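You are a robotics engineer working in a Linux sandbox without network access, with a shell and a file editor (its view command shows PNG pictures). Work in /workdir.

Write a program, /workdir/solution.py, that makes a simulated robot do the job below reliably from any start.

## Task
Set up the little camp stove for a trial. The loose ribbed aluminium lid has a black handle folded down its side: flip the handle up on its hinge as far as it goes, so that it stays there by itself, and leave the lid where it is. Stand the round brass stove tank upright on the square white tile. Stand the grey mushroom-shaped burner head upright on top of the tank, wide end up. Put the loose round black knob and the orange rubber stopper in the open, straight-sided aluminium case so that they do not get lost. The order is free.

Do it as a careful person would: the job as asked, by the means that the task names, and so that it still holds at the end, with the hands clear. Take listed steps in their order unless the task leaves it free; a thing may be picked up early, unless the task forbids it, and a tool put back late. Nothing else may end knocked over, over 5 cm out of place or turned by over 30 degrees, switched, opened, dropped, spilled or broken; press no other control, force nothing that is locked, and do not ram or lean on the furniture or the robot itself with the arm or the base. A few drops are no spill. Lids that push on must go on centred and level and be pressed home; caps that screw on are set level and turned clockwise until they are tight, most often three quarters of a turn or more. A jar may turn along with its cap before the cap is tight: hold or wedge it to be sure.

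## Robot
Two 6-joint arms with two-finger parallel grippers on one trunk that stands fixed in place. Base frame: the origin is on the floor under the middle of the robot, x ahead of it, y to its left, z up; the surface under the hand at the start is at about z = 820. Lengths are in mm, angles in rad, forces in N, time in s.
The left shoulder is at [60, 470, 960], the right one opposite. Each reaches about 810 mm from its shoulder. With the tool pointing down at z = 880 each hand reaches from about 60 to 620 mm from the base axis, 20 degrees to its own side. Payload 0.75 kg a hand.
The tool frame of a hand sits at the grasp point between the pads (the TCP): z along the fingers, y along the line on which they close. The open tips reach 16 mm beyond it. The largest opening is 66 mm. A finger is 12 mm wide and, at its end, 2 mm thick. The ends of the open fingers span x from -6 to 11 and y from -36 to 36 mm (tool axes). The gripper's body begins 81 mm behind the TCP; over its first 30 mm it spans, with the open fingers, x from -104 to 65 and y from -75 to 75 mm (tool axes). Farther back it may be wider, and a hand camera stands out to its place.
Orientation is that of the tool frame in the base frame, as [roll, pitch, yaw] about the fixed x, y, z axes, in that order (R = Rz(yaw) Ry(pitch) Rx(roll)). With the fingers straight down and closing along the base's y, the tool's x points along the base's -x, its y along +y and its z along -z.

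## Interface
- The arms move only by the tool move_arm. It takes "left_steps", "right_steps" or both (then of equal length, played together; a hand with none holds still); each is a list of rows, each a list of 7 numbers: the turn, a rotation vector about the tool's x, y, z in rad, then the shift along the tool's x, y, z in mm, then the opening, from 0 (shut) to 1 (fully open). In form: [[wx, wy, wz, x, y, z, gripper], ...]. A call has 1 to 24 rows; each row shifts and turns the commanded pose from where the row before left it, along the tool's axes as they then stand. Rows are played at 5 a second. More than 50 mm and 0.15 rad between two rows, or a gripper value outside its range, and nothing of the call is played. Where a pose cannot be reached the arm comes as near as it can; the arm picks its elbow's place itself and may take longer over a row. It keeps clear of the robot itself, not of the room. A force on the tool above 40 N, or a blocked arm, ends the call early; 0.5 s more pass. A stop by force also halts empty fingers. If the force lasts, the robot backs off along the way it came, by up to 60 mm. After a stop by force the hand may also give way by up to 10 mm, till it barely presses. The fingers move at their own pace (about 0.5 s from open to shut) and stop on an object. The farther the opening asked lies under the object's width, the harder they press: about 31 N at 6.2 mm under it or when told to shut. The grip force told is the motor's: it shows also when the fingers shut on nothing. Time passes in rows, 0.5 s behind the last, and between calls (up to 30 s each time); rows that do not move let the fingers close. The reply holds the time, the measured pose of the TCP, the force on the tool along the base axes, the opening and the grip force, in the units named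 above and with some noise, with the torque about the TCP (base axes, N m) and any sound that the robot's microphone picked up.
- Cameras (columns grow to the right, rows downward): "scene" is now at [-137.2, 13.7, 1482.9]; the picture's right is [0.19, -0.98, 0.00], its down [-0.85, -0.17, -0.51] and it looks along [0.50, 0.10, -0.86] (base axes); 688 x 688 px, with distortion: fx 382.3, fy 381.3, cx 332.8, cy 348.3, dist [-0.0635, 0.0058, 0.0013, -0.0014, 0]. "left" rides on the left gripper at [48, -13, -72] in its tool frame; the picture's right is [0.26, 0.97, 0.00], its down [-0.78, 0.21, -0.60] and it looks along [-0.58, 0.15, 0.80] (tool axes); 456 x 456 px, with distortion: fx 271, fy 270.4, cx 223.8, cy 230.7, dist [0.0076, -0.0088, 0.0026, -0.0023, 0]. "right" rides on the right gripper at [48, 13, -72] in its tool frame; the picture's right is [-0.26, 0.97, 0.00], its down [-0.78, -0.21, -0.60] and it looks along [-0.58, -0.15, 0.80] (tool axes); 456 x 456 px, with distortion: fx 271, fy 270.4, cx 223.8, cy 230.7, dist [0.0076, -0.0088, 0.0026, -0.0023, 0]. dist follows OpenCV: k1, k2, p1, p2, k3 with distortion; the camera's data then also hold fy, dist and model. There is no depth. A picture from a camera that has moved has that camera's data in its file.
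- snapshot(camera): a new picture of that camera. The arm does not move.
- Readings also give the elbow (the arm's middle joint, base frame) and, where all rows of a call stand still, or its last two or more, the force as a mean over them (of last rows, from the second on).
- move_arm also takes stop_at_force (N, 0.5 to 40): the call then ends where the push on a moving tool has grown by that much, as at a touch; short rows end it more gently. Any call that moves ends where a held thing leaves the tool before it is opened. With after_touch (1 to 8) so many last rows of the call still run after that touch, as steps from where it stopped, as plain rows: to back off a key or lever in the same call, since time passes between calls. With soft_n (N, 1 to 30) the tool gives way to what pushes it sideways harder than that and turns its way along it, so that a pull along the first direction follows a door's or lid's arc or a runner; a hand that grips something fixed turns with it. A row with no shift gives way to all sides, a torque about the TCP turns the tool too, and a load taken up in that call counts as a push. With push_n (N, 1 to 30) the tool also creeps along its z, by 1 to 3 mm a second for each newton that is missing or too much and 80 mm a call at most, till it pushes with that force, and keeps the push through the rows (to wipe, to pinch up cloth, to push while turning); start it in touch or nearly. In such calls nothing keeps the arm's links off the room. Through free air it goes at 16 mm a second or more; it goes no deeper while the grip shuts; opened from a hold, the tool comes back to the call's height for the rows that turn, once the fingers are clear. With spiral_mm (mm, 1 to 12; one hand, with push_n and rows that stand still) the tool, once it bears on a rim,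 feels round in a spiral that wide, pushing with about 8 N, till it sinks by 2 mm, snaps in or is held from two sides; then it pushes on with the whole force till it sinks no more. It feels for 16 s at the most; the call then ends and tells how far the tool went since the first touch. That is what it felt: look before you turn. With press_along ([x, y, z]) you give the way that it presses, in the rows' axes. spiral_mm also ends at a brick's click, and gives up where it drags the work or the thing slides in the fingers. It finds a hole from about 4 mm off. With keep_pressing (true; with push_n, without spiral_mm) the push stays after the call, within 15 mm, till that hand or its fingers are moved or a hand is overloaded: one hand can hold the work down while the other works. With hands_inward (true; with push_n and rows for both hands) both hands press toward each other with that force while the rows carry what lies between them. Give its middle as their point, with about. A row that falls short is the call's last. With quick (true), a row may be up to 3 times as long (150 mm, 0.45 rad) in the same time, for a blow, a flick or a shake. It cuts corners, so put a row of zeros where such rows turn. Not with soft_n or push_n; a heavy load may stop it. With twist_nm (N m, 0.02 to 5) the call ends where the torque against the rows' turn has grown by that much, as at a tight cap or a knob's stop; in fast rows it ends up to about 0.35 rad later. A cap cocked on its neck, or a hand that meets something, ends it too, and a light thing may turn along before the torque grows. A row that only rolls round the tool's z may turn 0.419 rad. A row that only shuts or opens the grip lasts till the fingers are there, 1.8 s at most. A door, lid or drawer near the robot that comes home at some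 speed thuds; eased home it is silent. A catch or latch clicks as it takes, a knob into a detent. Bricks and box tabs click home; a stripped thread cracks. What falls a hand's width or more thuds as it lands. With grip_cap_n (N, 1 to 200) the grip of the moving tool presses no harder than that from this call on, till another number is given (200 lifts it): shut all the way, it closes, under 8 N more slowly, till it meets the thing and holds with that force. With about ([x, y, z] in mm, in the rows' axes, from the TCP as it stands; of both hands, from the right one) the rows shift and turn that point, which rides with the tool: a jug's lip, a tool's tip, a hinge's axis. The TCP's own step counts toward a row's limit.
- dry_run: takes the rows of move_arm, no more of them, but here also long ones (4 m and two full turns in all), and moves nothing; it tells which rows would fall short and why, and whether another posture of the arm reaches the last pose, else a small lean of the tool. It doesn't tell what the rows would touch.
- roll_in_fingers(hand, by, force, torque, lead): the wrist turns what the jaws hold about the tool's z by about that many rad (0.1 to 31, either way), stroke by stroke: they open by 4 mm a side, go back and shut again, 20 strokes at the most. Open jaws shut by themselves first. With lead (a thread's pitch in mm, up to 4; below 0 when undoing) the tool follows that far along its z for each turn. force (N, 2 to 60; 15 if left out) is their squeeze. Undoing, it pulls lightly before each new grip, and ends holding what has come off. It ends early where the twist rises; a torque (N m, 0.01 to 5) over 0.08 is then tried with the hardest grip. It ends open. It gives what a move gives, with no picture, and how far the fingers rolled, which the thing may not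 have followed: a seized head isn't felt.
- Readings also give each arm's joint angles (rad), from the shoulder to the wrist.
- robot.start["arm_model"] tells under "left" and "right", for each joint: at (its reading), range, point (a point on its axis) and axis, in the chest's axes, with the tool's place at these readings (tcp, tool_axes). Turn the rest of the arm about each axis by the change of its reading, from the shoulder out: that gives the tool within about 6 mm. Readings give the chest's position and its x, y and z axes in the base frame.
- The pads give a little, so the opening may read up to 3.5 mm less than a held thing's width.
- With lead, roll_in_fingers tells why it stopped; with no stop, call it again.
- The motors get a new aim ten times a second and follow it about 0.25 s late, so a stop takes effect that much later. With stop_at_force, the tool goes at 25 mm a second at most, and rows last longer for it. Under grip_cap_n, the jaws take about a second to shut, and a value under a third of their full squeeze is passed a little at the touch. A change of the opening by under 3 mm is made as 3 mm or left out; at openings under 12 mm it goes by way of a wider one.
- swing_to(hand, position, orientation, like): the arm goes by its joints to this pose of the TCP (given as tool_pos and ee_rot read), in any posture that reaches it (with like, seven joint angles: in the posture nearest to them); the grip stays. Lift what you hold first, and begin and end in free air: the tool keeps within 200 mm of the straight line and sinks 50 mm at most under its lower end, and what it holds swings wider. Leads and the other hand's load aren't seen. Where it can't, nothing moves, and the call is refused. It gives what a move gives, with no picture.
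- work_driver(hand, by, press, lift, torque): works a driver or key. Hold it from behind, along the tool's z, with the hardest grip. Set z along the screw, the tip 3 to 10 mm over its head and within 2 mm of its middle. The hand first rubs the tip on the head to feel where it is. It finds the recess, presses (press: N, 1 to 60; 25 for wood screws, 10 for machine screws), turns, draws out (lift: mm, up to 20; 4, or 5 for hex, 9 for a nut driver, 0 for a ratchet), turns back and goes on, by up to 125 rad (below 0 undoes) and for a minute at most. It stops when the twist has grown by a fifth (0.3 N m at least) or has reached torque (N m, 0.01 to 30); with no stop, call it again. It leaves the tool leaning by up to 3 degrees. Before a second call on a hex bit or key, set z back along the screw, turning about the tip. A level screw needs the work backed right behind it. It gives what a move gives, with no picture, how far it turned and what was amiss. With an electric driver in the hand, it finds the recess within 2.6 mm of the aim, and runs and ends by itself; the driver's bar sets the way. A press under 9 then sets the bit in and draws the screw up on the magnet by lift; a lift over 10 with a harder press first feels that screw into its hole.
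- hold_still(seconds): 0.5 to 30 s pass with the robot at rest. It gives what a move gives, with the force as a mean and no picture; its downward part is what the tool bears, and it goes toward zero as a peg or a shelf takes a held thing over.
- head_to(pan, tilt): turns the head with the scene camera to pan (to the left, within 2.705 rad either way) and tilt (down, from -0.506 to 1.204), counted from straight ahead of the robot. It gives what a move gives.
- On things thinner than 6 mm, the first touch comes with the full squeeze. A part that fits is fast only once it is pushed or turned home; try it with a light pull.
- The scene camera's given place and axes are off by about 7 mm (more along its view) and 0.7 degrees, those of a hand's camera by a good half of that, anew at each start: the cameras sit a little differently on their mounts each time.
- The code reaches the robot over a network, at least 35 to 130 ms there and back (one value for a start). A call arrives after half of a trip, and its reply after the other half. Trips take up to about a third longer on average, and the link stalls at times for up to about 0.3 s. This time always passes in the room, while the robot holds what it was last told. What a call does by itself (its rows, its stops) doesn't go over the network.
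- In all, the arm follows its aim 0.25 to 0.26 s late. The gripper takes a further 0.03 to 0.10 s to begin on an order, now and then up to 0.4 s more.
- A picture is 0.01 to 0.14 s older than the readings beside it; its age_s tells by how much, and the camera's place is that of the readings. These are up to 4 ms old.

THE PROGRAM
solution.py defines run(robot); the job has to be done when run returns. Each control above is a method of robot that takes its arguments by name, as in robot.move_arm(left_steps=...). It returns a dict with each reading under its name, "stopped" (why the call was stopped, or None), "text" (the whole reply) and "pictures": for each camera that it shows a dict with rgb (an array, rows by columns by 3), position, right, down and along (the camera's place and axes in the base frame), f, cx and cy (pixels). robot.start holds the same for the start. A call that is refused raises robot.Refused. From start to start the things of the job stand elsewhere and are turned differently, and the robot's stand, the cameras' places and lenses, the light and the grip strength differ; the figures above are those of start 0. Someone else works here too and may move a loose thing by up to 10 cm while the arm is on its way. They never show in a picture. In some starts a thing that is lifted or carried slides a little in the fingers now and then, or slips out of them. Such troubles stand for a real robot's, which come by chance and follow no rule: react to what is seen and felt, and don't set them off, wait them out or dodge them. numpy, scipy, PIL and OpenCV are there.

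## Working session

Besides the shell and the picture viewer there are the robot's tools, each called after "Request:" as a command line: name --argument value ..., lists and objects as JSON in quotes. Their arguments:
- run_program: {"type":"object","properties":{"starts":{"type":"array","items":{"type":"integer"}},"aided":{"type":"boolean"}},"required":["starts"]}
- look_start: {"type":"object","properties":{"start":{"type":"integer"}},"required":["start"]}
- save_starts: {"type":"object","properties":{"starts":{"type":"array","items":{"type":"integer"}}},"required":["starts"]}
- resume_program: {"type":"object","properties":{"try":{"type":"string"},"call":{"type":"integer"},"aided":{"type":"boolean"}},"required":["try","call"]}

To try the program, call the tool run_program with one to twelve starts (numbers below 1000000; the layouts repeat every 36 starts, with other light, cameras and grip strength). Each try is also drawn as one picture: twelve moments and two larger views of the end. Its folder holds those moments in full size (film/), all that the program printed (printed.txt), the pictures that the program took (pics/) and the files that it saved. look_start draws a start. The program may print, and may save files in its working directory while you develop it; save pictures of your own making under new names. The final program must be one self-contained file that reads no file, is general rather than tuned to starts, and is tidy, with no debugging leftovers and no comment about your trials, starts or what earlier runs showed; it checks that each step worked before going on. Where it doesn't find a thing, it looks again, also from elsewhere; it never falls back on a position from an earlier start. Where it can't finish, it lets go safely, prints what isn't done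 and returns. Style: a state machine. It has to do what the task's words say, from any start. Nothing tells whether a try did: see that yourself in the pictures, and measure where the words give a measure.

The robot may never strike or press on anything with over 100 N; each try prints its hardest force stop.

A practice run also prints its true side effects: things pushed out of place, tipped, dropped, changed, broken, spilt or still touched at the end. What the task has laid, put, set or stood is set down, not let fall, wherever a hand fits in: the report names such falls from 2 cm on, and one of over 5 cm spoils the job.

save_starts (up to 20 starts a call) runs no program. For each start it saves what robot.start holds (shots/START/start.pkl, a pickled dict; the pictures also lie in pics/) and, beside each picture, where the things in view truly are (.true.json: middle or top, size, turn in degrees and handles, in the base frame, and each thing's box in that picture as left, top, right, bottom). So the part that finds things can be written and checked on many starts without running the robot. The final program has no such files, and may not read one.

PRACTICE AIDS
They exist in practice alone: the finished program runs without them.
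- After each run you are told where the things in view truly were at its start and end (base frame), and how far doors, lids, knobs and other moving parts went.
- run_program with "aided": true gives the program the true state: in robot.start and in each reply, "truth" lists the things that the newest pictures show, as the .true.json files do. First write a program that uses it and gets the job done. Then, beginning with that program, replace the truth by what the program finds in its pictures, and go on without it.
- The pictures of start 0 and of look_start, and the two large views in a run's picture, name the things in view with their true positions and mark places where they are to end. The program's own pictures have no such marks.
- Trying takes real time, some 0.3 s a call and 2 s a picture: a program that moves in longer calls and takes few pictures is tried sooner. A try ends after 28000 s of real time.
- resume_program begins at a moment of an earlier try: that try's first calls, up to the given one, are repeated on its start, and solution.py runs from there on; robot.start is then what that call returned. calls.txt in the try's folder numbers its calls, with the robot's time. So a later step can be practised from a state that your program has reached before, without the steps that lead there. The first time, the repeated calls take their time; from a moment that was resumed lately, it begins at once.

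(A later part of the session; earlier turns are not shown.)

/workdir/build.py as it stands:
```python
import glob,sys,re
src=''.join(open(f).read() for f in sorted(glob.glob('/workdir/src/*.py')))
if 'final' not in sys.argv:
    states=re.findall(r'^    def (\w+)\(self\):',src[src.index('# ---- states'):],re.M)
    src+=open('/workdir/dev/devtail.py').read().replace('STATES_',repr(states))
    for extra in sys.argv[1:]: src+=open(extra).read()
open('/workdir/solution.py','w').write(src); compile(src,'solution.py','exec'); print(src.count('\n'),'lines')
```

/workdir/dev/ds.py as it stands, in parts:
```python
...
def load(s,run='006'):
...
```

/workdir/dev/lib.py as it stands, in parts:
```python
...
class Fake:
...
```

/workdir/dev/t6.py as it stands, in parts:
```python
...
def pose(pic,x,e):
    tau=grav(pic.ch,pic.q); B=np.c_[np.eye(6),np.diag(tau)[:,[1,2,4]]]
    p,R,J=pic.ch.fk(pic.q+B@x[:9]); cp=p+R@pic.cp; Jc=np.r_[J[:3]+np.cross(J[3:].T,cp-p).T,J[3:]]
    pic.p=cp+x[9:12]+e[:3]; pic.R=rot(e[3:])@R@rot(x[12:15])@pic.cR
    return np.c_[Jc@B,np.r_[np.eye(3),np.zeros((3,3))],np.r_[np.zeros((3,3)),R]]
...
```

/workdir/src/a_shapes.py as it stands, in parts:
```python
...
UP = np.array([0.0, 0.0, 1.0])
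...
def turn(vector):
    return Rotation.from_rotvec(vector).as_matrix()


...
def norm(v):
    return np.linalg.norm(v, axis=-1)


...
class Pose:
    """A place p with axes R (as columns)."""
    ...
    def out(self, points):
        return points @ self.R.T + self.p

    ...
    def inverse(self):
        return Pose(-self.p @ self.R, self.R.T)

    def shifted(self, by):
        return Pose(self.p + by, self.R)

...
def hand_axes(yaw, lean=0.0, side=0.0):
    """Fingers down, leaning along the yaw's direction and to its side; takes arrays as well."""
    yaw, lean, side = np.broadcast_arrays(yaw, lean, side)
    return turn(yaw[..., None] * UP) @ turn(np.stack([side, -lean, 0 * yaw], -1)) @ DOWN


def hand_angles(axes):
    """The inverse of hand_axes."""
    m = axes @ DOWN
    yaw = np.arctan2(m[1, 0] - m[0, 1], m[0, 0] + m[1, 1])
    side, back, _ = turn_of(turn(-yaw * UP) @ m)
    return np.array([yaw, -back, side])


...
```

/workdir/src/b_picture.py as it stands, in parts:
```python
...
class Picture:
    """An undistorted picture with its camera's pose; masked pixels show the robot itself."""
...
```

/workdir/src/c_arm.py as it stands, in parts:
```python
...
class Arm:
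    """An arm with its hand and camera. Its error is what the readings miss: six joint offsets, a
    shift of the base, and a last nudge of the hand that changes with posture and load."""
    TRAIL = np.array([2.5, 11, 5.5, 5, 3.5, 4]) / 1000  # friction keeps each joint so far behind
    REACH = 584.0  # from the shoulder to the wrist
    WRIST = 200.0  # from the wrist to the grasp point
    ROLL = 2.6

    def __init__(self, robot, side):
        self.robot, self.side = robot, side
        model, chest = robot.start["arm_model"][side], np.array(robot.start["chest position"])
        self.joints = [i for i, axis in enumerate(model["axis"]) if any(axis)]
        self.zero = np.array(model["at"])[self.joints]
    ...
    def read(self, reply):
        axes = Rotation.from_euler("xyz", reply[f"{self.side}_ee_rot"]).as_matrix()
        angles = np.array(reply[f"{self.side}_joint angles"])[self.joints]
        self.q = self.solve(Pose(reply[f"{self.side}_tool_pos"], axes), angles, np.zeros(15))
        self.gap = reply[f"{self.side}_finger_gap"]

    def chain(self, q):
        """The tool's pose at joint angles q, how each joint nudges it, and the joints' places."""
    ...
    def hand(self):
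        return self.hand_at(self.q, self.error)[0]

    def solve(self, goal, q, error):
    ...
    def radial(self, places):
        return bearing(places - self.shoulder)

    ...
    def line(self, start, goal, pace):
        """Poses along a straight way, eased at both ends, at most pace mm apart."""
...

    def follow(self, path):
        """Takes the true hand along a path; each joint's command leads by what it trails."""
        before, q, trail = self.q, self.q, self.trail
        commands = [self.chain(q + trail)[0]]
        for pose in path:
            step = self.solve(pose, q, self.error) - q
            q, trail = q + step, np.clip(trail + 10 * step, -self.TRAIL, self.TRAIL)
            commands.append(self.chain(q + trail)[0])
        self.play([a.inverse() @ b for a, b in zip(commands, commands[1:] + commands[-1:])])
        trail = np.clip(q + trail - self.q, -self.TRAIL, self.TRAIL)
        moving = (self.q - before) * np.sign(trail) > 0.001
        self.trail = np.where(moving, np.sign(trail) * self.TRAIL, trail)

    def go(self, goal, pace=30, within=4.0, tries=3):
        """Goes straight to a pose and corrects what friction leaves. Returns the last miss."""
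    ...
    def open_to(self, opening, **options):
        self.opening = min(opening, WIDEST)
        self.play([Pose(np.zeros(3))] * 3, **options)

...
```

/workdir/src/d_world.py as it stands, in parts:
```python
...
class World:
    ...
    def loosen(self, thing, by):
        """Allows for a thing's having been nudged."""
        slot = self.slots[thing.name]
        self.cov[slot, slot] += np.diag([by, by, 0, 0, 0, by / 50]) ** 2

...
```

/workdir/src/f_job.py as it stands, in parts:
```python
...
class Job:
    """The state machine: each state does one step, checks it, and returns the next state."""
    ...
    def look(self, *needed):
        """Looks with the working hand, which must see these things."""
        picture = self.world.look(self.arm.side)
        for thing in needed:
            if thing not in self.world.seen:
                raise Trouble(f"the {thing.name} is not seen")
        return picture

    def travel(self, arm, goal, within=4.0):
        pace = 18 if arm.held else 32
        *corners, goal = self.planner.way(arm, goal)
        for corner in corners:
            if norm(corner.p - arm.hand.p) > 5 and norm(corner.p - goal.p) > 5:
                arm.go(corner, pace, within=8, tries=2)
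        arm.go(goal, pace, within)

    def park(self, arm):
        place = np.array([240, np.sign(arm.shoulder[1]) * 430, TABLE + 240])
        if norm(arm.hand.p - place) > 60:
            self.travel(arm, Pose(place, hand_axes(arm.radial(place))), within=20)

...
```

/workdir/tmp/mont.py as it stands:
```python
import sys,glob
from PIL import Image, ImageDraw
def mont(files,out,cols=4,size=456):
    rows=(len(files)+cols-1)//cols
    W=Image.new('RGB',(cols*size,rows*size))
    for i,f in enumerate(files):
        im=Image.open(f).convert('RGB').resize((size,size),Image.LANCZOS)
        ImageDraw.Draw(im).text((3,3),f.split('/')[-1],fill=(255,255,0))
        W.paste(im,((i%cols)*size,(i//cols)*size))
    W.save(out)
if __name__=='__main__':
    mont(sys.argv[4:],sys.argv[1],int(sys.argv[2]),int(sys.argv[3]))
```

View /workdir/runs/007_start0/film.png

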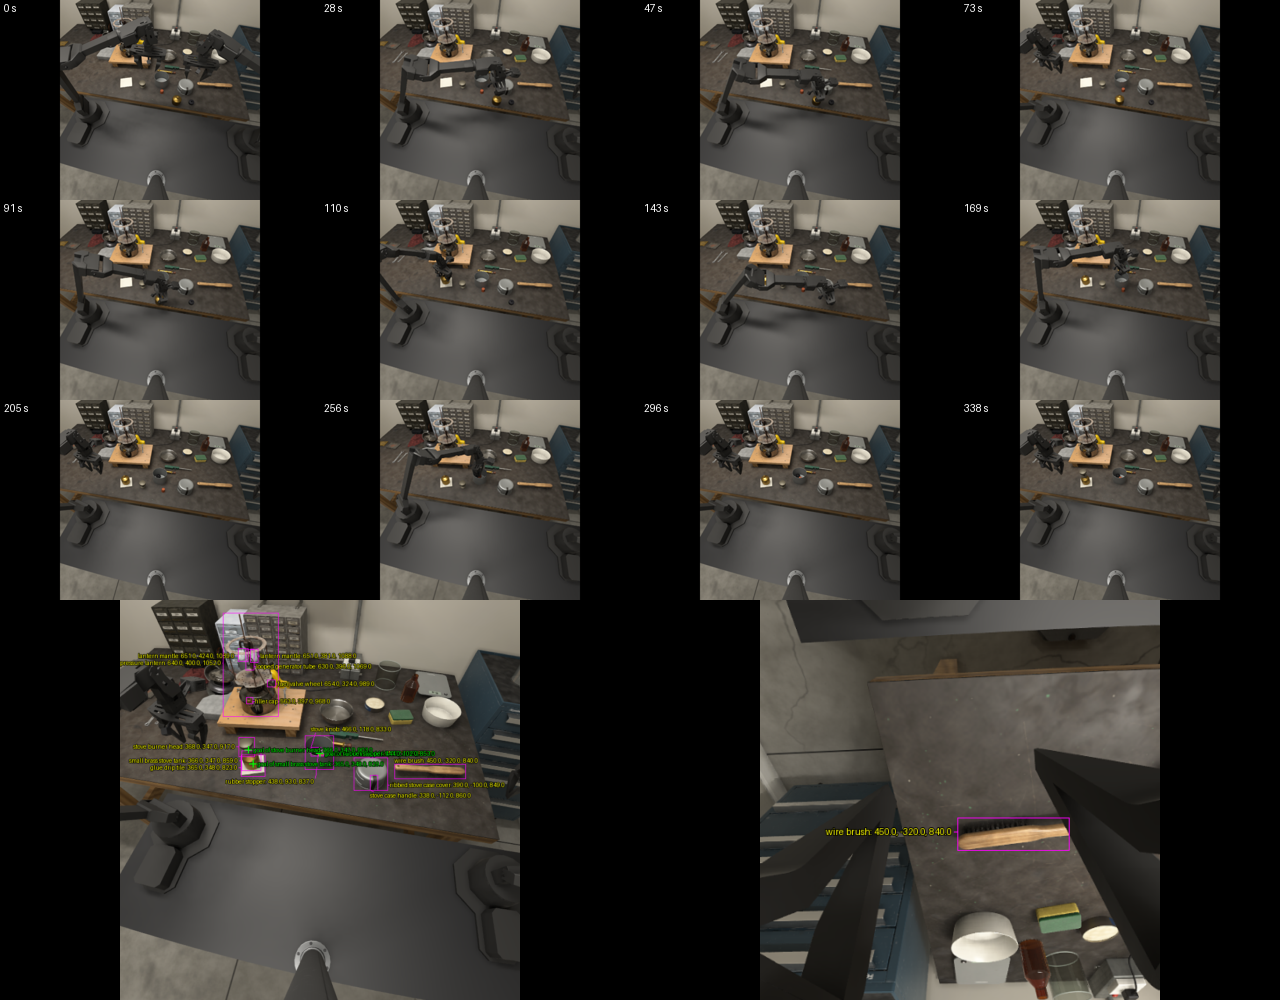

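```bash
cd /workdir; f=runs/007_start0/log.txt; awk '/^#27 .*GRASP tank/,/SURVEY/' $f | grep -v _POSE | cut -c1-150; awk '/SET_DOWN knob/,/SURVEY/' $f | grep -v _POSE| cut -c1-150; echo; f=runs/007_start1/log.txt; awk '/SET_DOWN knob/,/SURVEY/' $f | grep -v _POSE| cut -c1-150 | tail -22; python3 tmp/mont.py tmp/a.png 3 456 runs/007_start0/ov{035,107,115,123}_left.jpg $(ls runs/007_start1/ov*right.jpg | tail -20 | head -0) runs/007_start0/ov{191,199}_left.jpg
```

```text
#27 t=47.8 cpu=13 GRASP tank
    #28 l at [260.  -46.2 865.3] miss [ 1.8  1.7 -7.6] ang 0.8 gap 65.9 F [-1.4, 4.8, 4.5]
    #29 l at [258.9 -47.1 859.6] miss [ 2.9  2.6 -1.9] ang 0.7 gap 65.9 F [0.0, -2.5, 5.8]
    #30 l at [262.  -44.9 856.5] miss [-0.2  0.4  1.2] ang 0.2 gap 65.9 F [0.2, -2.2, 4.9]
    #32 l at [261.6 -42.3 861.8] miss [ 0.5 -2.1  9.6] ang 1.1 gap 59.7 F [-2.8, 4.0, -7.7]
    #33 l at [262.1 -44.5 866. ] miss [0.  0.2 5.4] ang 0.4 gap 59.7 F [3.2, -8.6, -7.4]
    #34 l at [262.  -43.5 871.3] miss [ 0.1 -0.9  0.1] ang 0.2 gap 59.7 F [10.1, -24.3, -4.6]
  #35 look left: li100 kn95 grip [ 2.3 -0.1  3.2] tilt 0.4 sup 0.93
#35 t=57.8 cpu=14 CARRY tank
    #36 l at [261.1 -41.8 928.1] miss [ 2.5 -1.1  2.8] ang 0.5 gap 59.7 F [1.6, -3.1, -9.2]
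   TROUBLE Trouble('the left arm stopped: stopped in row 15 (left hand): the held thing left the tool; the commanded pose is now the measured one')
#37 t=64.3 cpu=14 RECOVER tank
    #39 l at [293.3 117.2 998.6] miss [-0.6 -0.4  6.1] ang 0.9 gap 65.9 F [0.1, -2.2, -8.9]
#39 t=68.9 cpu=14 SURVEY tank
#103 t=168.7 cpu=28 SET_DOWN knob
   settings [11.2  0.4  9.3] [ -3.3 -17.1   8.6]
    #104 l at [405.9  87.2 939.8] miss [ -0.4  -1.5 -14.1] ang 1.7 gap 37.1 F [0.2, -2.0, 7.1]
    #105 l at [405.3  88.4 921.9] miss [ 0.2 -2.7  3.8] ang 0.6 gap 37.1 F [-11.3, 14.3, -3.8]
    #106 l at [403.9  85.8 923.3] miss [ 1.5 -0.2  2.3] ang 0.8 gap 37.1 F [3.3, -1.5, -2.1]
  #107 look left: ca83 st100 grip [ 3.8  0.1 11.7] tilt 19.1 sup 0.87
    #108 l at [411.5  81.3 893.1] miss [ 1.2  3.1 -1.8] ang 0.3 gap 37.1 F [-1.1, 0.8, 5.5]
    #109 l at [412.6  84.8 888.7] miss [ 0.  -0.5  2.6] ang 0.1 gap 37.1 F [10.7, -12.4, 0.1]
    #110 l at [412.4  84.1 889.9] miss [0.2 0.3 1.5] ang 0.2 gap 37.1 F [-3.3, 3.9, -7.1]
  #111 look left: ca81 st100 grip [ 3.8  0.1 11.7] tilt 19.0 sup 0.87
    #112 l at [417.7  83.5 874.1] miss [-0.7  0.  -3.3] ang 0.8 gap 37.1 F [-4.7, 5.7, 2.0]
    #113 l at [416.4  83.4 869.9] miss [0.6 0.2 0.9] ang 0.4 gap 37.1 F [-7.6, 8.3, 2.0]
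    #114 l at [415.7  84.5 869.3] miss [ 1.3 -0.9  1.5] ang 0.6 gap 37.1 F [-11.9, 14.0, 0.6]
  #115 look left: ca82 st100 grip [ 3.8  0.2 11.7] tilt 19.6 sup 0.87
    #116 l at [419.2  84.3 861.6] miss [ 0.5 -1.2 -5.4] ang 0.3 gap 37.1 F [-4.0, 3.8, 10.0]
    #117 l at [420.2  82.4 861.8] miss [-0.5  0.7 -5.6] ang 0.5 gap 37.1 F [-4.8, 7.6, 14.8]
    #118 l at [421.3  80.4 861.8] miss [-1.6  2.7 -5.6] ang 1.2 gap 37.1 F [0.9, 0.0, 20.5]
#118 t=186.1 cpu=29 RELEASE knob
    #120 l at [410.7  81.9 864.7] miss [ 4.2 -0.2 26. ] ang 2.5 gap 37.4 F [8.8, -8.8, -8.5]
    #121 l at [395.7  85.3 916.2] miss [ 2.8 -0.3  2.1] ang 0.5 gap 37.4 F [1.5, -2.8, -9.8]
  #123 look left: ca5 st18 kn30 ;  MISSING case stopper knob
#123 t=197.0 cpu=31 SURVEY knob

    #96 r at [388.3  35.1 922.3] miss [0.9 1.2 3.8] ang 0.4 gap 37.4 F [14.4, 23.2, -1.1]
  #97 look right: ti100 ca87 grip [ 2.2 -0.1 14. ] tilt 12.5 sup 0.89
    #98 r at [395.5  44.1 904.1] miss [ -0.5   1.  -11.4] ang 0.7 gap 37.4 F [-13.6, -22.3, -1.1]
    #99 r at [397.   44.8 893.9] miss [-2.   0.3 -1.2] ang 0.5 gap 37.4 F [-7.1, -13.6, 1.9]
    #100 r at [393.7  47.1 891.8] miss [ 1.3 -2.   0.9] ang 0.4 gap 37.4 F [-5.5, -11.2, -0.3]
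  #101 look right: ca95 grip [ 2.2 -0.1 14.1] tilt 12.9 sup 0.75
    #102 r at [395.   44.7 890.4] miss [-0.   0.5  2.4] ang 0.6 gap 37.4 F [8.7, 16.0, 0.2]
    #103 r at [394.6  43.9 888.9] miss [0.4 1.3 3.8] ang 0.6 gap 37.4 F [12.5, 21.0, 1.7]
    #104 r at [395.2  45.6 891.9] miss [-0.2 -0.5  0.8] ang 0.3 gap 37.4 F [-4.9, -7.5, -7.3]
  #105 look right: ca95 grip [ 2.2 -0.1 14.2] tilt 12.4 sup 0.77
    #106 r at [400.4  50.2 881.9] miss [-2.1  0.  -9.2] ang 0.7 gap 37.4 F [-14.6, -22.9, -0.5]
    #107 r at [401.4  51.3 876.4] miss [-3.1 -1.1 -3.6] ang 0.9 gap 37.4 F [3.3, 3.5, 5.8]
    #108 r at [398.1  49.5 871.2] miss [0.2 0.7 1.5] ang 0.4 gap 37.4 F [-8.2, -15.7, 0.0]
  #109 look right: ca94 grip [ 2.2 -0.2 14.3] tilt 12.1 sup 0.70
    #110 r at [400.2  55.3 866. ] miss [ 0.4 -1.6 -7.6] ang 0.7 gap 37.4 F [-10.9, -16.7, 4.6]
    #111 r at [401.9  57.  865.7] miss [-1.2 -3.2 -7.3] ang 1.2 gap 37.4 F [-6.2, -9.0, 8.8]
    #112 r at [402.3  56.6 865. ] miss [-1.7 -2.9 -6.6] ang 1.3 gap 37.1 F [-6.8, -11.3, 9.8]
#112 t=158.7 cpu=23 RELEASE knob
    #114 r at [393.7  43.6 866.2] miss [ 1.8  5.  26.8] ang 2.6 gap 37.4 F [15.5, 25.5, -2.4]
    #115 r at [378.9  27.2 907.2] miss [ 2.1  1.8 10.5] ang 1.4 gap 37.8 F [15.0, 23.9, -4.1]
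  #117 look right: ca5 kn16 ;  MISSING case knob
#117 t=169.7 cpu=25 SURVEY knob
```

View /workdir/tmp/a.png

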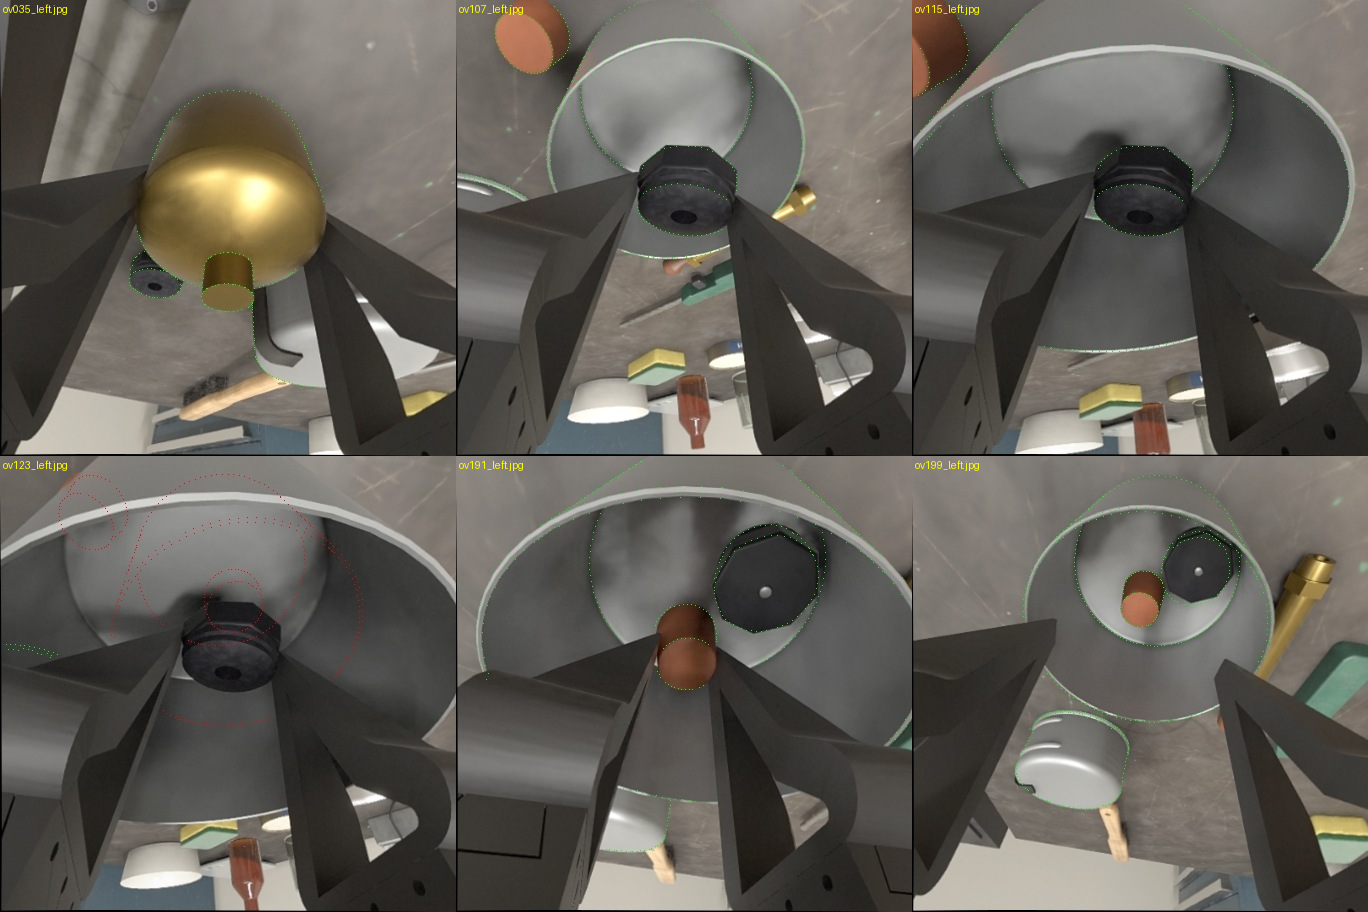

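```bash
cd /workdir; python3 - <<'E'
s=open('build.py').read()
s=s.replace("""    src+=open('/workdir/dev/devtail.py')""","""    states=[x for x in states if not x.endswith('_pose')]
    src+=open('/workdir/dev/devtail.py')""")
open('build.py','w').write(s)
E
cd dev; cat > u5.py <<'E'
from lib import *
def series(run):
    st,log=pickle.load(open(f'../runs/{run}/log.pkl','rb')); out={}
    for side in('left','right'):
        a=Arm(Fake(st),side); cmd=a.chain(a.q)[0]; S=[]; qc=a.q
        for n,(name,k,r) in enumerate(log):
            if name!='move_arm' or side+'_steps' not in k: continue
            for row in k[side+'_steps']: cmd=cmd@Pose(row[3:6],turn(row[:3]))
            q0=a.q; a.read(r); qc0=qc
            if r['stopped']: cmd=a.chain(a.q)[0]; print('stop',n)
            qc=a.solve(cmd,a.q,np.zeros(15)); h,J,_=a.chain(a.q)
            tau=J.T@np.r_[r[side+'_wrist_force'],np.array(r[side+'_ft_torque'])*1000]/1000
            S.append(np.r_[n+1,a.q,a.q-q0,qc-a.q,qc-qc0,tau,a.gap])
        out[side]=np.array(S)
    return out
if __name__=='__main__':
    S=series('007_start0')['left']; np.set_printoptions(precision=0)
    for r in S:
        if 96<=r[0]<=118 or 43<r[0]<68: print(int(r[0]),'dc',*['%6.0f'%x for x in r[19:25]*1e3],' dq',*['%6.0f'%x for x in r[7:13]*1e3],' lag',*['%4.0f'%x for x in r[13:19]*1e3],' tau',*['%5.2f'%x for x in r[25:31]])
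E
python3 u5.py
```

```text
stop 36
44 dc      8     26    112      7   -136     13  dq     10     28     98      1   -128     12  lag    1    9   10    7   -6   -1  tau -0.21 -2.05 -1.76 -0.16 -0.06 -0.06
45 dc     -9      0      1      8     -7    -12  dq     -7      2      1     12     -8    -13  lag   -1    7   10    3   -5   -1  tau  0.19 -1.62 -0.47  0.03  0.60  0.00
47 dc      6     47     70    -16   -118     13  dq      2     40     75    -13   -122     11  lag    3   15    4   -1   -0    1  tau -0.12 -1.98 -1.63  0.10 -0.03  0.02
48 dc     -5      8    -15     10      9    -10  dq     -3      8     -2      8      3     -6  lag    0   14   -8    2    5   -3  tau  0.55  0.97  4.64  0.05  2.59 -0.01
49 dc     -2     -7     -2      1     -8     -5  dq      0     -1     -1     -1     -3     -7  lag   -1    7   -9    3   -0   -2  tau  0.13  0.50  2.28  0.09  1.67  0.02
51 dc      5     56     54      0    -92     15  dq     -0     52     36      3    -90     10  lag    4   12    9    1   -2    4  tau -0.00 -2.61 -2.14 -0.10 -0.20 -0.11
52 dc     -5      0      4      0     -1     -9  dq      0      3     -1     -1      2     -0  lag   -1    9   14    2   -5   -5  tau  0.43 -2.22 -0.99  0.22  0.06  0.01
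53 dc     -3    -25      5      1     -3     -9  dq     -1     -0     10      0     -4     -9  lag   -4  -16    9    3   -5   -5  tau  0.27 -0.76 -4.04  0.36 -2.22  0.09
54 dc      0      0     -0     -0      0      0  dq      0     -0      0     -0     -0      0  lag   -4  -16    9    3   -5   -5  tau  0.20 -0.75 -3.95  0.18 -2.15  0.00
55 dc      0    -24    -27      0     48     -0  dq     -3     -5    -13      1     39     -1  lag   -1  -35   -6    2    4   -4  tau  0.14  4.20  2.17  0.07 -0.48  0.06
56 dc      5    -19     -4    -11      2      9  dq      1    -17     -8     -7      6      5  lag    3  -36   -2   -2   -1    0  tau -0.30  4.41  2.05 -0.08 -0.68  0.01
58 dc      0    -67    -74      4    146     -9  dq      2    -72    -65      1    138     -8  lag    2  -31  -11    1    6   -1  tau  0.59  3.86  2.00  0.09 -0.58  0.00
59 dc   -765   -346    503     21   -157    -52  dq   -762   -356    493     36   -154    -62  lag   -1  -21   -1  -14    3    9  tau  0.34  1.84 -0.39  0.13 -1.46 -0.03
60 dc    -16      4     -5      0     -0     -1  dq    -13     -1     -0     -1      3      4  lag   -5  -16   -5  -12    1    4  tau  0.29  1.86  0.34  0.24 -0.68  0.02
61 dc     -0     70     54    -33    -99     20  dq     -7     45     47    -28    -98      8  lag    2    9    1  -17   -1   16  tau -0.10 -1.59 -1.35  0.11  0.21  0.05
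62 dc      7     16    -13     -5     -1     11  dq      6     13     -0     -3     -4     16  lag    4   11  -11  -19    1   11  tau -0.24  0.81  4.40 -0.15  2.74  0.01
64 dc      6     52     38     -2    -74     -4  dq      1     57     22      2    -76    -12  lag    8    6    5  -23    3   19  tau  0.15 -1.65 -1.52  0.03  0.05 -0.03
66 dc      3     18     13     -1    -26      9  dq      3     10     14     -0    -24      3  lag    8   14    3  -24    2   26  tau -0.55 -3.83 -3.02 -0.23  0.26 -0.06
67 dc     -6      9    -14      1     -2      3  dq      1      1     -1     -1      0      5  lag    2   22   -9  -22   -1   24  tau  0.05 -1.96  2.74  0.03  2.97 -0.05
96 dc     -0      0     -0      0      0     -0  dq     -1     -2      5      6     -4     -4  lag   -1  -14    8    8    3   -5  tau  0.57 -1.07 -1.39  0.03 -1.00 -0.07
97 dc     -0    -18    -28     -2     35      3  dq      0      1    -23     -3     44     -1  lag   -2  -33    4    8   -6   -1  tau  0.14  4.69  3.67  0.09  1.32  0.09
98 dc     -0    -19     11      2     -9      5  dq     -0     -4     -1     -1     -2      7  lag   -2  -48   15   12  -13   -2  tau  0.17  3.51 -0.18  0.04 -1.63 -0.02
99 dc      1    -15      7      3     -7     -8  dq      0    -17      9      1     -8      1  lag   -1  -45   13   14  -12  -11  tau  0.22 -0.32 -6.10  0.06 -5.24 -0.06
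101 dc     -0    -42    -99     -7    137     10  dq     -1    -37    -96      5    134     -5  lag    0  -51   10    2   -8    4  tau  0.03  4.97  2.33 -0.01 -0.09  0.01
102 dc   -333   -400    516   -142    191     23  dq   -333   -417    519   -134    183     21  lag    0  -33    7   -6    0    6  tau  0.35 -0.33 -5.56  0.13 -4.11  0.02
104 dc    -10     62     39    -24    -82     12  dq    -11     19     37    -22    -80     12  lag    1   10    9   -8   -2    5  tau  0.60 -3.34 -2.42  0.23 -0.24  0.02
105 dc      5     34    -11      2      7     -8  dq      0     36     -3     -2      5     -7  lag    5    7    0   -4   -0    4  tau -0.55  2.30  5.85  0.03  3.35 -0.02
106 dc      2    -23     -9     12      1     10  dq      1      1     -8     11      4      6  lag    6  -17   -1   -4   -3    8  tau -0.73  1.15 -0.03 -0.31 -0.39 -0.05
108 dc     -8     74     36    -23    -90      7  dq     -2     55     14    -15    -76      6  lag   -0    2   21  -11  -17   10  tau  0.08 -2.42 -0.98  0.13  0.46  0.06
109 dc     -4    -25     11     -6     -7     -7  dq     -4     -0     16     -8    -14      0  lag   -0  -22   16   -9  -10    3  tau  0.11 -0.85 -4.51  0.00 -2.85  0.10
110 dc     -0     -3    -16     12      7     -2  dq     -1     -1     -3      6      2     -3  lag    0  -24    2   -2   -5    3  tau -0.07  3.75  3.42  0.04  0.91 -0.01
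112 dc     -4     58     15    -18    -45     14  dq     -5     27     10    -10    -46      8  lag    2    7    8  -10   -3   10  tau -0.23 -0.63  1.41  0.11  1.17  0.06
113 dc     -0     10    -11     15     10     -8  dq      0      8      0      5     -1     -0  lag    1   10   -3   -0    8    2  tau  0.03 -0.40  2.48  0.03  1.79 -0.02
114 dc     -1      3     -9     -2     11     -5  dq      0      6    -11      0     20     -1  lag    0    6   -1   -2   -1   -3  tau -0.36  1.00  5.10  0.00  3.26  0.01
116 dc     -2     22     20    -11    -41      8  dq     -5     13      6     -1    -28     -0  lag    3   16   13  -13  -14    5  tau  0.20 -4.21 -0.85  0.22  1.28 -0.01
117 dc      4     11      0     -0    -13     -7  dq      2      1     -1     -4     -8     -5  lag    4   25   15   -9  -18    3  tau -0.74 -6.31 -1.17  0.16  1.89 -0.07
118 dc     -3     10      2     15     -4      9  dq     -1     -1      3      2    -16     -1  lag    1   36   13    4   -6   14  tau  0.02 -10.15 -5.79  0.00 -0.08 -0.31
```

```bash
cd /workdir/dev; cat > u6.py <<'E'
from lib import *
def series(run):
    st,log=pickle.load(open(f'../runs/{run}/log.pkl','rb')); out={}
    for side in('left','right'):
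        a=Arm(Fake(st),side); cmd=a.chain(a.q)[0]; S=[]; qc=a.q
        for n,(name,k,r) in enumerate(log):
            if name!='move_arm' or side+'_steps' not in k: continue
            for row in k[side+'_steps']: cmd=cmd@Pose(row[3:6],turn(row[:3]))
            q0=a.q; a.read(r); qc0=qc
            if r['stopped']: cmd=a.chain(a.q)[0]
            qc=a.solve(cmd,a.q,np.zeros(15)); h,J,P=a.chain(a.q); F=np.array(r[side+'_wrist_force']); T=np.array(r[side+'_ft_torque'])
            tau=np.r_[np.cross(J[3:,:3].T,P[4]-P[:3])@F/1000,J[3:,3:].T@T]
            S.append(np.r_[n+1,a.q,a.q-q0,qc-a.q,qc-qc0,tau,a.gap,norm((P[4]-P[1])[:2]),norm((P[4]-P[2])[:2]),norm((h.p-P[1])[:2]),bool(r['stopped'])])
        out[side]=np.array(S)
    return out
if __name__=='__main__':
  np.set_printoptions(precision=3)
  for run in sys.argv[1:]:
    for side,S in series(run).items():
        if len(S)<20: continue
        small=(abs(S[1:,19:25]).max(1)<.15)&(S[1:,-1]==0)
        dl=np.diff(S[:,13:19],axis=0)[small]*1e3; dt=np.diff(S[:,25:31],axis=0)[small]
        k=(dl*dt).sum(0)/(dl*dl).sum(0); print(run,side,'kp',k*1e3,'res mrad',np.std(dl-dt/k,0),'spread',dl.std(0))
        for j in range(6):
            for s in(1,-1):
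                m=(S[:,7+j]*s>.008); print('   q%d'%(j+1),s,'n',m.sum(),'tau %.2f +- %.2f'%(S[m,25+j].mean(),S[m,25+j].std()),end='')
                if j==1: print('  by reach',[(int(r),round(float(S[m&(abs(S[:,32]-r)<45),26].mean()),1)) for r in(210,300,390,480,570) if (m&(abs(S[:,32]-r)<45)).any()],end='')
            print()
E
python3 u6.py 007_start0 007_start1
```

```text
007_start0 left kp [-107.267 -159.657 -189.061  -18.598  -37.211   -2.149] res mrad [ 3.881  5.222  8.54   7.305 10.473 32.536] spread [ 3.091 16.699  8.593  5.113  5.911  5.661]
   q1 1 n 11 tau -0.11 +- 0.38   q1 -1 n 17 tau 0.33 +- 0.17
   q2 1 n 48 tau -2.36 +- 0.81  by reach [(300, -2.3), (390, -2.3), (480, -2.3), (570, -2.8)]   q2 -1 n 32 tau 3.78 +- 1.12  by reach [(210, 2.4), (300, 3.4), (390, 3.4), (480, 4.5), (570, 5.0)]
   q3 1 n 45 tau -1.36 +- 0.99   q3 -1 n 45 tau 1.94 +- 0.59
   q4 1 n 24 tau -0.10 +- 0.05   q4 -1 n 26 tau 0.08 +- 0.07
   q5 1 n 41 tau -0.27 +- 0.20   q5 -1 n 51 tau 0.27 +- 0.27
   q6 1 n 32 tau -0.01 +- 0.05   q6 -1 n 25 tau 0.01 +- 0.04
007_start1 left kp [ -99.392 -151.73  -152.263   -6.68   -22.456    1.038] res mrad [ 4.555  5.271 11.248 14.765 20.629 59.617] spread [ 2.82  16.965 10.008  5.159  6.028  5.284]
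   q1 1 n 9 tau -0.37 +- 0.12   q1 -1 n 15 tau 0.27 +- 0.16
   q2 1 n 26 tau -2.38 +- 0.56  by reach [(390, -2.0), (480, -2.4), (570, -2.5)]   q2 -1 n 20 tau 3.66 +- 1.10  by reach [(210, 2.3), (300, 3.4), (390, 3.6), (480, 4.2), (570, 4.9)]
   q3 1 n 29 tau -1.21 +- 1.43   q3 -1 n 33 tau 2.17 +- 0.83
   q4 1 n 26 tau -0.06 +- 0.03   q4 -1 n 34 tau 0.05 +- 0.07
   q5 1 n 27 tau -0.32 +- 0.19   q5 -1 n 33 tau 0.29 +- 0.29
   q6 1 n 25 tau 0.00 +- 0.05   q6 -1 n 21 tau 0.01 +- 0.04
007_start1 right kp [ -77.568 -165.71  -103.663  -13.41   -20.769   -1.803] res mrad [ 5.655  4.875 16.376  9.975 21.811 39.04 ] spread [ 3.685 17.501  9.509  5.533  7.84   5.955]
   q1 1 n 2 tau -0.08 +- 0.24   q1 -1 n 4 tau 0.37 +- 0.09
   q2 1 n 13 tau -2.58 +- 0.65  by reach [(300, -1.9), (390, -2.3), (570, -2.9)]   q2 -1 n 8 tau 4.02 +- 1.28  by reach [(210, 2.3), (390, 3.7), (570, 5.0)]
   q3 1 n 14 tau -1.32 +- 0.93   q3 -1 n 12 tau 1.66 +- 1.16
   q4 1 n 11 tau -0.08 +- 0.05   q4 -1 n 11 tau 0.08 +- 0.11
   q5 1 n 12 tau -0.36 +- 0.25   q5 -1 n 18 tau 0.40 +- 0.17
   q6 1 n 9 tau 0.03 +- 0.06   q6 -1 n 10 tau 0.00 +- 0.05
```

```bash
cd /workdir/dev; cat > u7.py <<'E'
from u6 import *
def old(s):
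    st,log,mv=pickle.load(open(f'../runs/006_start{s}/log.pkl','rb')); out={}
    for side in('left','right'):
        a=Arm(Fake(st),side); S=[]; qc=a.q
        for h,p,R,r in mv:
            if h!=side: continue
            q0=a.q; a.read(r); qc0=qc; qc=a.solve(Pose(p,R),a.q,np.zeros(15)); hh,J,P=a.chain(a.q); F=np.array(r[side+'_wrist_force']); T=np.array(r[side+'_ft_torque'])
            tau=np.r_[np.cross(J[3:,:3].T,P[4]-P[:3])@F/1000,J[3:,3:].T@T]
            S.append(np.r_[0,a.q,a.q-q0,qc-a.q,qc-qc0,tau,a.gap,norm((P[4]-P[1])[:2]),norm((P[4]-P[2])[:2]),norm((hh.p-P[1])[:2]),0])
        out[side]=np.array(S)
    return out
def widths(S,j):
    """lag change between last clear motion in one direction and next clear motion the other way"""
    last=None; W=[]
    for r in S:
        if abs(r[7+j])>.004 and abs(r[19:25]).max()<.25:
            s=np.sign(r[7+j])
            if last is not None and s!=last[0]: W.append((r[32],s*(r[13+j]-last[1])*500))
            last=(s,r[13+j])
        elif abs(r[19:25]).max()>=.25: last=(np.sign(r[7+j]),r[13+j]) if abs(r[7+j])>.02 else None
    return np.array(W).reshape(-1,2)
if __name__=='__main__':
  A=[(f'006_{s}',old(s)) for s in(0,1,2,4,7,9)] if len(sys.argv)<2 else []
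  A+=[(r,series(r)) for r in (sys.argv[1:] or ('007_start0','007_start1'))]
  for name,d in A:
    for side,S in d.items():
        if len(S)<20: continue
        print(name,side[0],' '.join('q%d %.1f±%.1f(%d)'%(j+1,np.median(w[:,1]),w[:,1].std(),len(w)) for j in range(6) if len(w:=widths(S,j))),' q2:',[(r,round(float(np.median(w[abs(w[:,0]-r)<45,1])))) for w in[widths(S,1)] for r in(210,300,390,480,570) if (abs(w[:,0]-r)<45).any()])
E
python3 u7.py
```

```text
006_0 l q1 2.4±0.6(5) q3 6.3±1.1(10) q5 4.6±0.9(5) q6 3.1±0.9(4)  q2: []
006_1 l q1 1.1±0.9(3) q2 19.1±0.0(1) q3 7.0±1.3(9) q5 4.0±1.6(6) q6 2.8±0.4(2)  q2: [(480, 19)]
006_2 l q1 2.3±0.9(5) q2 13.8±0.9(2) q3 9.2±0.5(4) q5 4.2±1.0(3) q6 2.3±2.1(5)  q2: [(300, 13), (390, 15)]
006_4 l q1 3.0±0.5(5) q2 13.7±0.0(1) q3 6.6±4.2(9) q5 4.0±0.6(3) q6 3.4±0.6(3)  q2: [(390, 14)]
006_7 l q1 2.6±0.5(3) q2 16.2±0.0(1) q3 6.4±1.1(9) q5 5.4±0.8(3) q6 3.5±0.6(2)  q2: [(300, 16)]
006_9 l q1 1.9±0.3(3) q2 -0.0±0.0(1) q3 8.2±1.7(9) q5 3.8±0.5(4) q6 1.0±0.7(3)  q2: [(480, 0)]
007_start0 l q1 1.4±1.0(14) q2 20.8±6.4(14) q3 4.5±2.8(46) q4 2.4±1.6(67) q5 1.5±2.6(45) q6 0.9±2.2(57)  q2: [(300, 16), (390, 19), (480, 23), (570, 26)]
007_start1 l q1 1.3±0.9(15) q2 19.6±3.9(12) q3 7.4±4.2(27) q4 1.1±2.0(50) q5 2.0±3.3(31) q6 1.1±1.7(35)  q2: [(390, 16), (480, 17), (570, 22)]
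007_start1 r q1 1.3±0.5(6) q2 18.8±1.9(6) q3 3.0±2.8(12) q4 1.5±1.7(25) q5 2.5±3.5(13) q6 1.2±2.0(15)  q2: [(390, 17), (570, 21)]
```

```bash
cd /workdir/dev; cat > u8.py <<'E'
from lib import *
st,log=pickle.load(open(f'../runs/{sys.argv[1]}/log.pkl','rb')); A={s:Arm(Fake(st),s) for s in('left','right')}; D=[]
for name,k,r in log:
    if name=='move_arm':
        for a in A.values(): a.read(r)
    elif k['camera']!='scene':
        a=A[k['camera']]; q=a.solve(Picture(r['pictures'][a.side]).told@a.told_mount.inverse(),a.q,np.zeros(15)); D.append((q-a.q)*1e3)
print(np.array(D).std(0),abs(np.array(D)).max(0))
for n in(118,119,37,38): print(n,log[n][1] if n==118 else '',log[n][2]['text'][:900] if n==37-0 else '')
print(log[36][2]['text'])
E
python3 u8.py 007_start0
```

```text
[0.74 2.51 4.48 0.93 2.6  1.37] [ 4.15  7.9  13.2   3.88  7.11  6.08]
118 {'left_steps': [[0.0, 0.0, 0.0, 0.0, 0.0, 0.0, 0.6045454545454545], [0.0, 0.0, 0.0, 0.0, 0.0, 0.0, 0.6045454545454545], [0.0, 0.0, 0.0, 0.0, 0.0, 0.0, 0.6045454545454545]]} 
119  
37  t: 65.9
left_tool_pos: [299.0, 101.7, 937.4]
left_ee_rot: [-3.084, 0.185, 2.175]
left_wrist_force: [-2.0, 3.7, -1.8]
left_mean force: [-2.02, 3.06, -2.0]
left_ft_torque: [-0.31, -0.1, 0.1]
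left_finger_gap: 65.9
left_grasp_force: 0.2
left_joint angles: [0.969, 0.213, 0.0, 1.723, 0.066, 1.023, -0.033]
left_elbow: [128.9, 369.9, 1241.0]
right_tool_pos: [231.1, -444.3, 1059.5]
right_ee_rot: [-3.103, -0.045, -2.951]
right_wrist_force: [-0.6, -0.4, 0.6]
right_mean force: [-0.33, 0.1, 0.54]
right_ft_torque: [0.02, 0.04, -0.02]
right_finger_gap: 65.9
right_grasp_force: 0.0
right_joint angles: [0.192, -0.59, 0.0, 2.107, -0.038, 1.672, -0.002]
right_elbow: [-55.1, -493.0, 1242.1]
left joints allow a turn about the tool's z of: [2.967, -2.967]
chest position: [0.1, -0.0, 959.9]
chest axes: [[1.0, 0.0, 0.0], [0.0, 1.0, 0.0], [0.0, 0.0, 1.0]]
head pan, tilt: [0.194, 1.04]
38  
t: 64.3
left_tool_pos: [299.0, 101.8, 937.3]
left_ee_rot: [-3.084, 0.185, 2.175]
left_wrist_force: [-2.6, 4.1, -3.0]
left_ft_torque: [-0.33, -0.14, 0.07]
left_finger_gap: 0.0
left_grasp_force: 24.0
left_joint angles: [0.969, 0.213, 0.0, 1.723, 0.068, 1.021, -0.033]
left_elbow: [128.9, 369.9, 1241.0]
right_tool_pos: [231.1, -444.3, 1059.5]
right_ee_rot: [-3.103, -0.045, -2.951]
right_wrist_force: [-0.4, 0.7, 0.5]
right_ft_torque: [0.05, 0.05, 0.02]
right_finger_gap: 65.9
right_grasp_force: 0.0
right_joint angles: [0.192, -0.59, 0.0, 2.107, -0.038, 1.672, -0.002]
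right_elbow: [-55.1, -493.0, 1242.1]
left joints allow a turn about the tool's z of: [2.967, -2.967]
chest position: [0.1, -0.0, 959.9]
chest axes: [[1.0, 0.0, 0.0], [0.0, 1.0, 0.0], [0.0, 0.0, 1.0]]
head pan, tilt: [0.194, 1.04]
stopped in row 15 (left hand): the held thing left the tool; the commanded pose is now the measured one
```

```bash
cd /workdir; python3 - <<'E'
s=open('src/c_arm.py').read()
s=s.replace('''    TRAIL = np.array([2.5, 11, 5.5, 5, 3.5, 4]) / 1000  # friction keeps each joint so far behind
''','')
s=s.replace('''    def follow(self, path):''','''    def friction(self, pose):
        """How far each joint trails its command; the shoulder does so more the farther it reaches."""
        out = norm((pose.p - self.WRIST * pose.R[:, 2] - self.shoulder)[:2])
        return np.array([1.5, 3 + out / 30, 5, 1.8, 2.5, 1.3]) / 1000

    def follow(self, path):''')
s=s.replace('''            step = self.solve(pose, q, self.error) - q
            q, trail = q + step, np.clip(trail + 10 * step, -self.TRAIL, self.TRAIL)''','''            step, most = self.solve(pose, q, self.error) - q, self.friction(pose)
            q, trail = q + step, np.clip(trail + step * most / 0.0012, -most, most)''')
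s=s.replace("np.clip(q + trail - self.q, -self.TRAIL, self.TRAIL)","np.clip(q + trail - self.q, -most, most)").replace("np.sign(trail) * self.TRAIL, trail)","np.sign(trail) * most, trail)")
open('src/c_arm.py','w').write(s)
E
cat > dev/x1.py <<'E'

def _exp(self):
    w=self.world; T=self.things; a=self.arm=w.arms['left']; case=T['case']
    def at(xy,tipz,roll=0,lean=0):
        R=hand_axes(a.radial(xy)+roll,lean); return Pose(np.r_[xy[:2],tipz]-R@np.array([0,0,16.4]),R)
    self.travel(a,at(case.pose.p,950)); self.look()
    for dz in(-15,-5,15,5):
        a.follow(a.line(a.hand,a.hand.shifted(UP*dz),10)); q0=a.q; out=[]
        for i in range(4): a.read(self.robot.hold_still(seconds=0.5)); out.append((a.q-q0)*1e3)
        print('settle',dz,*out)
    a.opening=14; a.go(at(case.pose.p,905),within=1); self.look()
    for z in(880,862,856,850,844,838,832):
        a.go(at(case.pose.p,z),8,within=.8,tries=4); w.loosen(case,2); self.look(); zz=a.hand.out(np.array([0,0,16.4]))
        a.open_to(66); g=a.gap; a.open_to(14); print('case tip z %.1f off'%zz[2],zz[:2]-case.pose.p[:2],'gap',g,_TRUTH['case']['centre'])
    a.go(at(case.pose.p,870),8); a.go(at(case.pose.p,930),8); a.opening=66; self.park(a)
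    a=self.arm=w.arms['right']; k=T['knob']; self.travel(a,at(k.pose.p,930)); self.look()
    for roll in(0,.25,.5):
        a.go(at(k.pose.p,850,roll),within=1); self.look()
        for z in((833,831,829,827,824) if roll==0 else (831,826)):
            a.opening=56; a.go(at(k.pose.p,z,roll),8,within=.6,tries=4); w.loosen(k,1); self.look(); zz=a.hand.out(np.array([0,0,16.4]))
            a.open_to(0); g=a.gap; a.open_to(56); print('knob tip z %.1f'%zz[2],'gap',g,'hand yaw %.0f'%np.degrees(hand_angles(a.hand.R)[0]),_TRUTH['knob']['yaw'])
    a.go(at(k.pose.p,900))
Job.choose=_exp
E
python3 build.py dev/x1.py
```

```text
1390 lines
```

Request:
run_program --starts '[8]' --aided true

```text
start 8: the program ran to its end; ended at 220 s after 149 calls; force stops 0; side effects: ribbed tin handle was not taken as far as it goes; picture: runs/008_start8/film.png
truly, at the start (base frame, mm): stove case handle middle [338.0, -112.0, 860.0], turned to -0.0 degrees (shut 0.0, open 90.0); stove knob middle [256.0, -109.0, 829.0], turned 75.0 degrees; ribbed stove case middle [405.0, 86.0, 857.0], turned 9.0 degrees; rubber stopper middle [244.0, 233.0, 833.0], turned -99.0 degrees; small brass stove tank middle [259.0, 61.0, 853.0], turned -123.0 degrees; glue drip tile middle [327.0, 364.0, 823.0], turned 106.0 degrees; stove burner head middle [354.0, 207.0, 845.0], turned -142.0 degrees; ribbed stove case cover middle [390.0, -100.0, 849.0], turned -90.0 degrees; pump plunger middle [530.0, 0.0, 830.0], slid to 0.0 (shut 0.0, open 90.0); brass hand pump middle [530.0, 70.0, 830.0], turned 90.0 degrees; filler cap middle [563.0, 397.0, 968.0], turned -90.0 degrees; lighter trigger middle [574.0, -9.0, 829.0], slid to -0.0 (shut 0.0, open 9.0); long gas lighter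 middle [586.0, -33.0, 829.0], turned -90.0 degrees; looped generator tube middle [630.0, 396.0, 1069.0], turned -90.0 degrees; right mantle holder middle [651.0, 379.0, 1112.0], turned to -0.0 degrees (shut 0.0, open 8.0); lantern mantle middle [651.0, 381.0, 1088.0], turned -90.0 degrees
truly, at the end (base frame, mm): stove case handle middle [338.0, -112.0, 860.0], turned to -0.0 degrees (shut 0.0, open 90.0); stove knob middle [259.0, -109.0, 829.0], turned 75.0 degrees; ribbed stove case middle [405.0, 83.0, 857.0], turned 11.0 degrees; rubber stopper middle [244.0, 233.0, 833.0], turned -99.0 degrees; small brass stove tank middle [259.0, 61.0, 853.0], turned -123.0 degrees; glue drip tile middle [327.0, 364.0, 823.0], turned 106.0 degrees; stove burner head middle [354.0, 207.0, 845.0], turned -142.0 degrees; ribbed stove case cover middle [390.0, -100.0, 849.0], turned -90.0 degrees; pump plunger middle [530.0, 0.0, 830.0], slid to 0.0 (shut 0.0, open 90.0); wire brush middle [450.0, -320.0, 840.0], turned -82.0 degrees; brass hand pump middle [530.0, 70.0, 830.0], turned 90.0 degrees; filler cap middle [563.0, 397.0, 968.0], turned -90.0 degrees; lighter trigger middle [574.0, -9.0, 829.0], slid to -0.0 (shut 0.0, open 9.0); long gas lighter middle [586.0, -33.0, 829.0], turned -90.0 degrees; looped generator tube middle [630.0, 396.0, 1069.0], turned -90.0 degrees; lantern mantle middle [651.0, 424.0, 1089.0], turned -90.0 degrees
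truly, parts that move: stove case handle turns from 0 (shut) to 90 (open) degrees: -0 at the start, -0 to -0 on the way, -0 at the end; pump plunger slides from 0 (shut) to 90 (open) mm: 0 at the start, 0 to 0 on the way, 0 at the end; lighter trigger slides from 0 (shut) to 9 (open) mm: -0 at the start, -0 to -0 on the way, -0 at the end; right mantle holder turns from 0 (shut) to 8 (open) degrees: -0 at the start, -0 to -0 on the way, -0 at the end; fuel valve wheel turns from 0 (shut) to 180 (open) degrees: 0 at the start, 0 to 0 on the way, 0 at the end; lantern bail turns from 0 (shut) to 160 (open) degrees: -0 at the start, -0 to -0 on the way, -0 at the end
settle -15 [-0.1 -0.7  2.8  0.  -2.1 -0.3] [-0.8 -0.1  2.7  0.1 -1.6 -2. ] [-0.8 -0.5  4.5  0.1 -2.9 -2. ] [-0.7  0.3  4.1  0.1 -1.3 -0.8]
settle -5 [-0.   1.3 -0.9  0.1  1.7 -0.9] [-0.5  1.6 -0.5  0.1  1.  -1.4] [-0.4  1.9  0.   0.   1.   0.6] [-0.7  2.1  1.1  0.1 -0.2  0.3]
settle 15 [ 0.  -0.6 -2.3 -0.1  1.8  1.1] [-0.8 -1.8 -2.1  2.   0.9 -0.9] [-0.9 -0.5 -6.4  1.9  3.9 -0.9] [-0.9 -1.7 -5.9  1.9  2.6 -1. ]
settle 5 [-0.3 -1.2  0.7 -0.  -1.5 -0.4] [ 0.1  0.8 -4.7 -0.1  1.8  0.2] [-0.3 -1.3 -3.3 -0.1  0.6 -0.2] [-0.1 -2.  -3.9 -0.1  0.8 -0.1]
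case tip z 881.0 off [-0.7 -1.3] gap 66.0 [405.0, 86.0, 857.0]
case tip z 863.9 off [ 0.2 -0.5] gap 60.7 [405.0, 86.0, 857.0]
case tip z 856.7 off [1.  0.3] gap 53.0 [405.0, 86.0, 857.0]
case tip z 850.1 off [-0.5 -0.7] gap 46.2 [407.0, 84.0, 857.0]
case tip z 844.6 off [ 0.9 -0.8] gap 41.0 [407.0, 84.0, 857.0]
case tip z 838.3 off [-1.1 -1.1] gap 36.6 [404.0, 84.0, 857.0]
case tip z 832.6 off [1.1 1.1] gap 32.3 [405.0, 83.0, 857.0]
knob tip z 833.7 gap 35.9 hand yaw 62 75.0
knob tip z 831.6 gap 36.0 hand yaw 62 75.0
knob tip z 829.7 gap 36.0 hand yaw 62 75.0
knob tip z 828.0 gap 36.9 hand yaw 62 74.0
knob tip z 824.1 gap 37.1 hand yaw 62 74.0
knob tip z 830.4 gap 34.0 hand yaw 76 75.0
knob tip z 825.7 gap 35.0 hand yaw 76 75.0
knob tip z 831.0 gap 36.2 hand yaw 91 75.0
knob tip z 826.7 gap 37.1 hand yaw 90 75.0
calls 149 t 220.3 real 220 cpu 18
```

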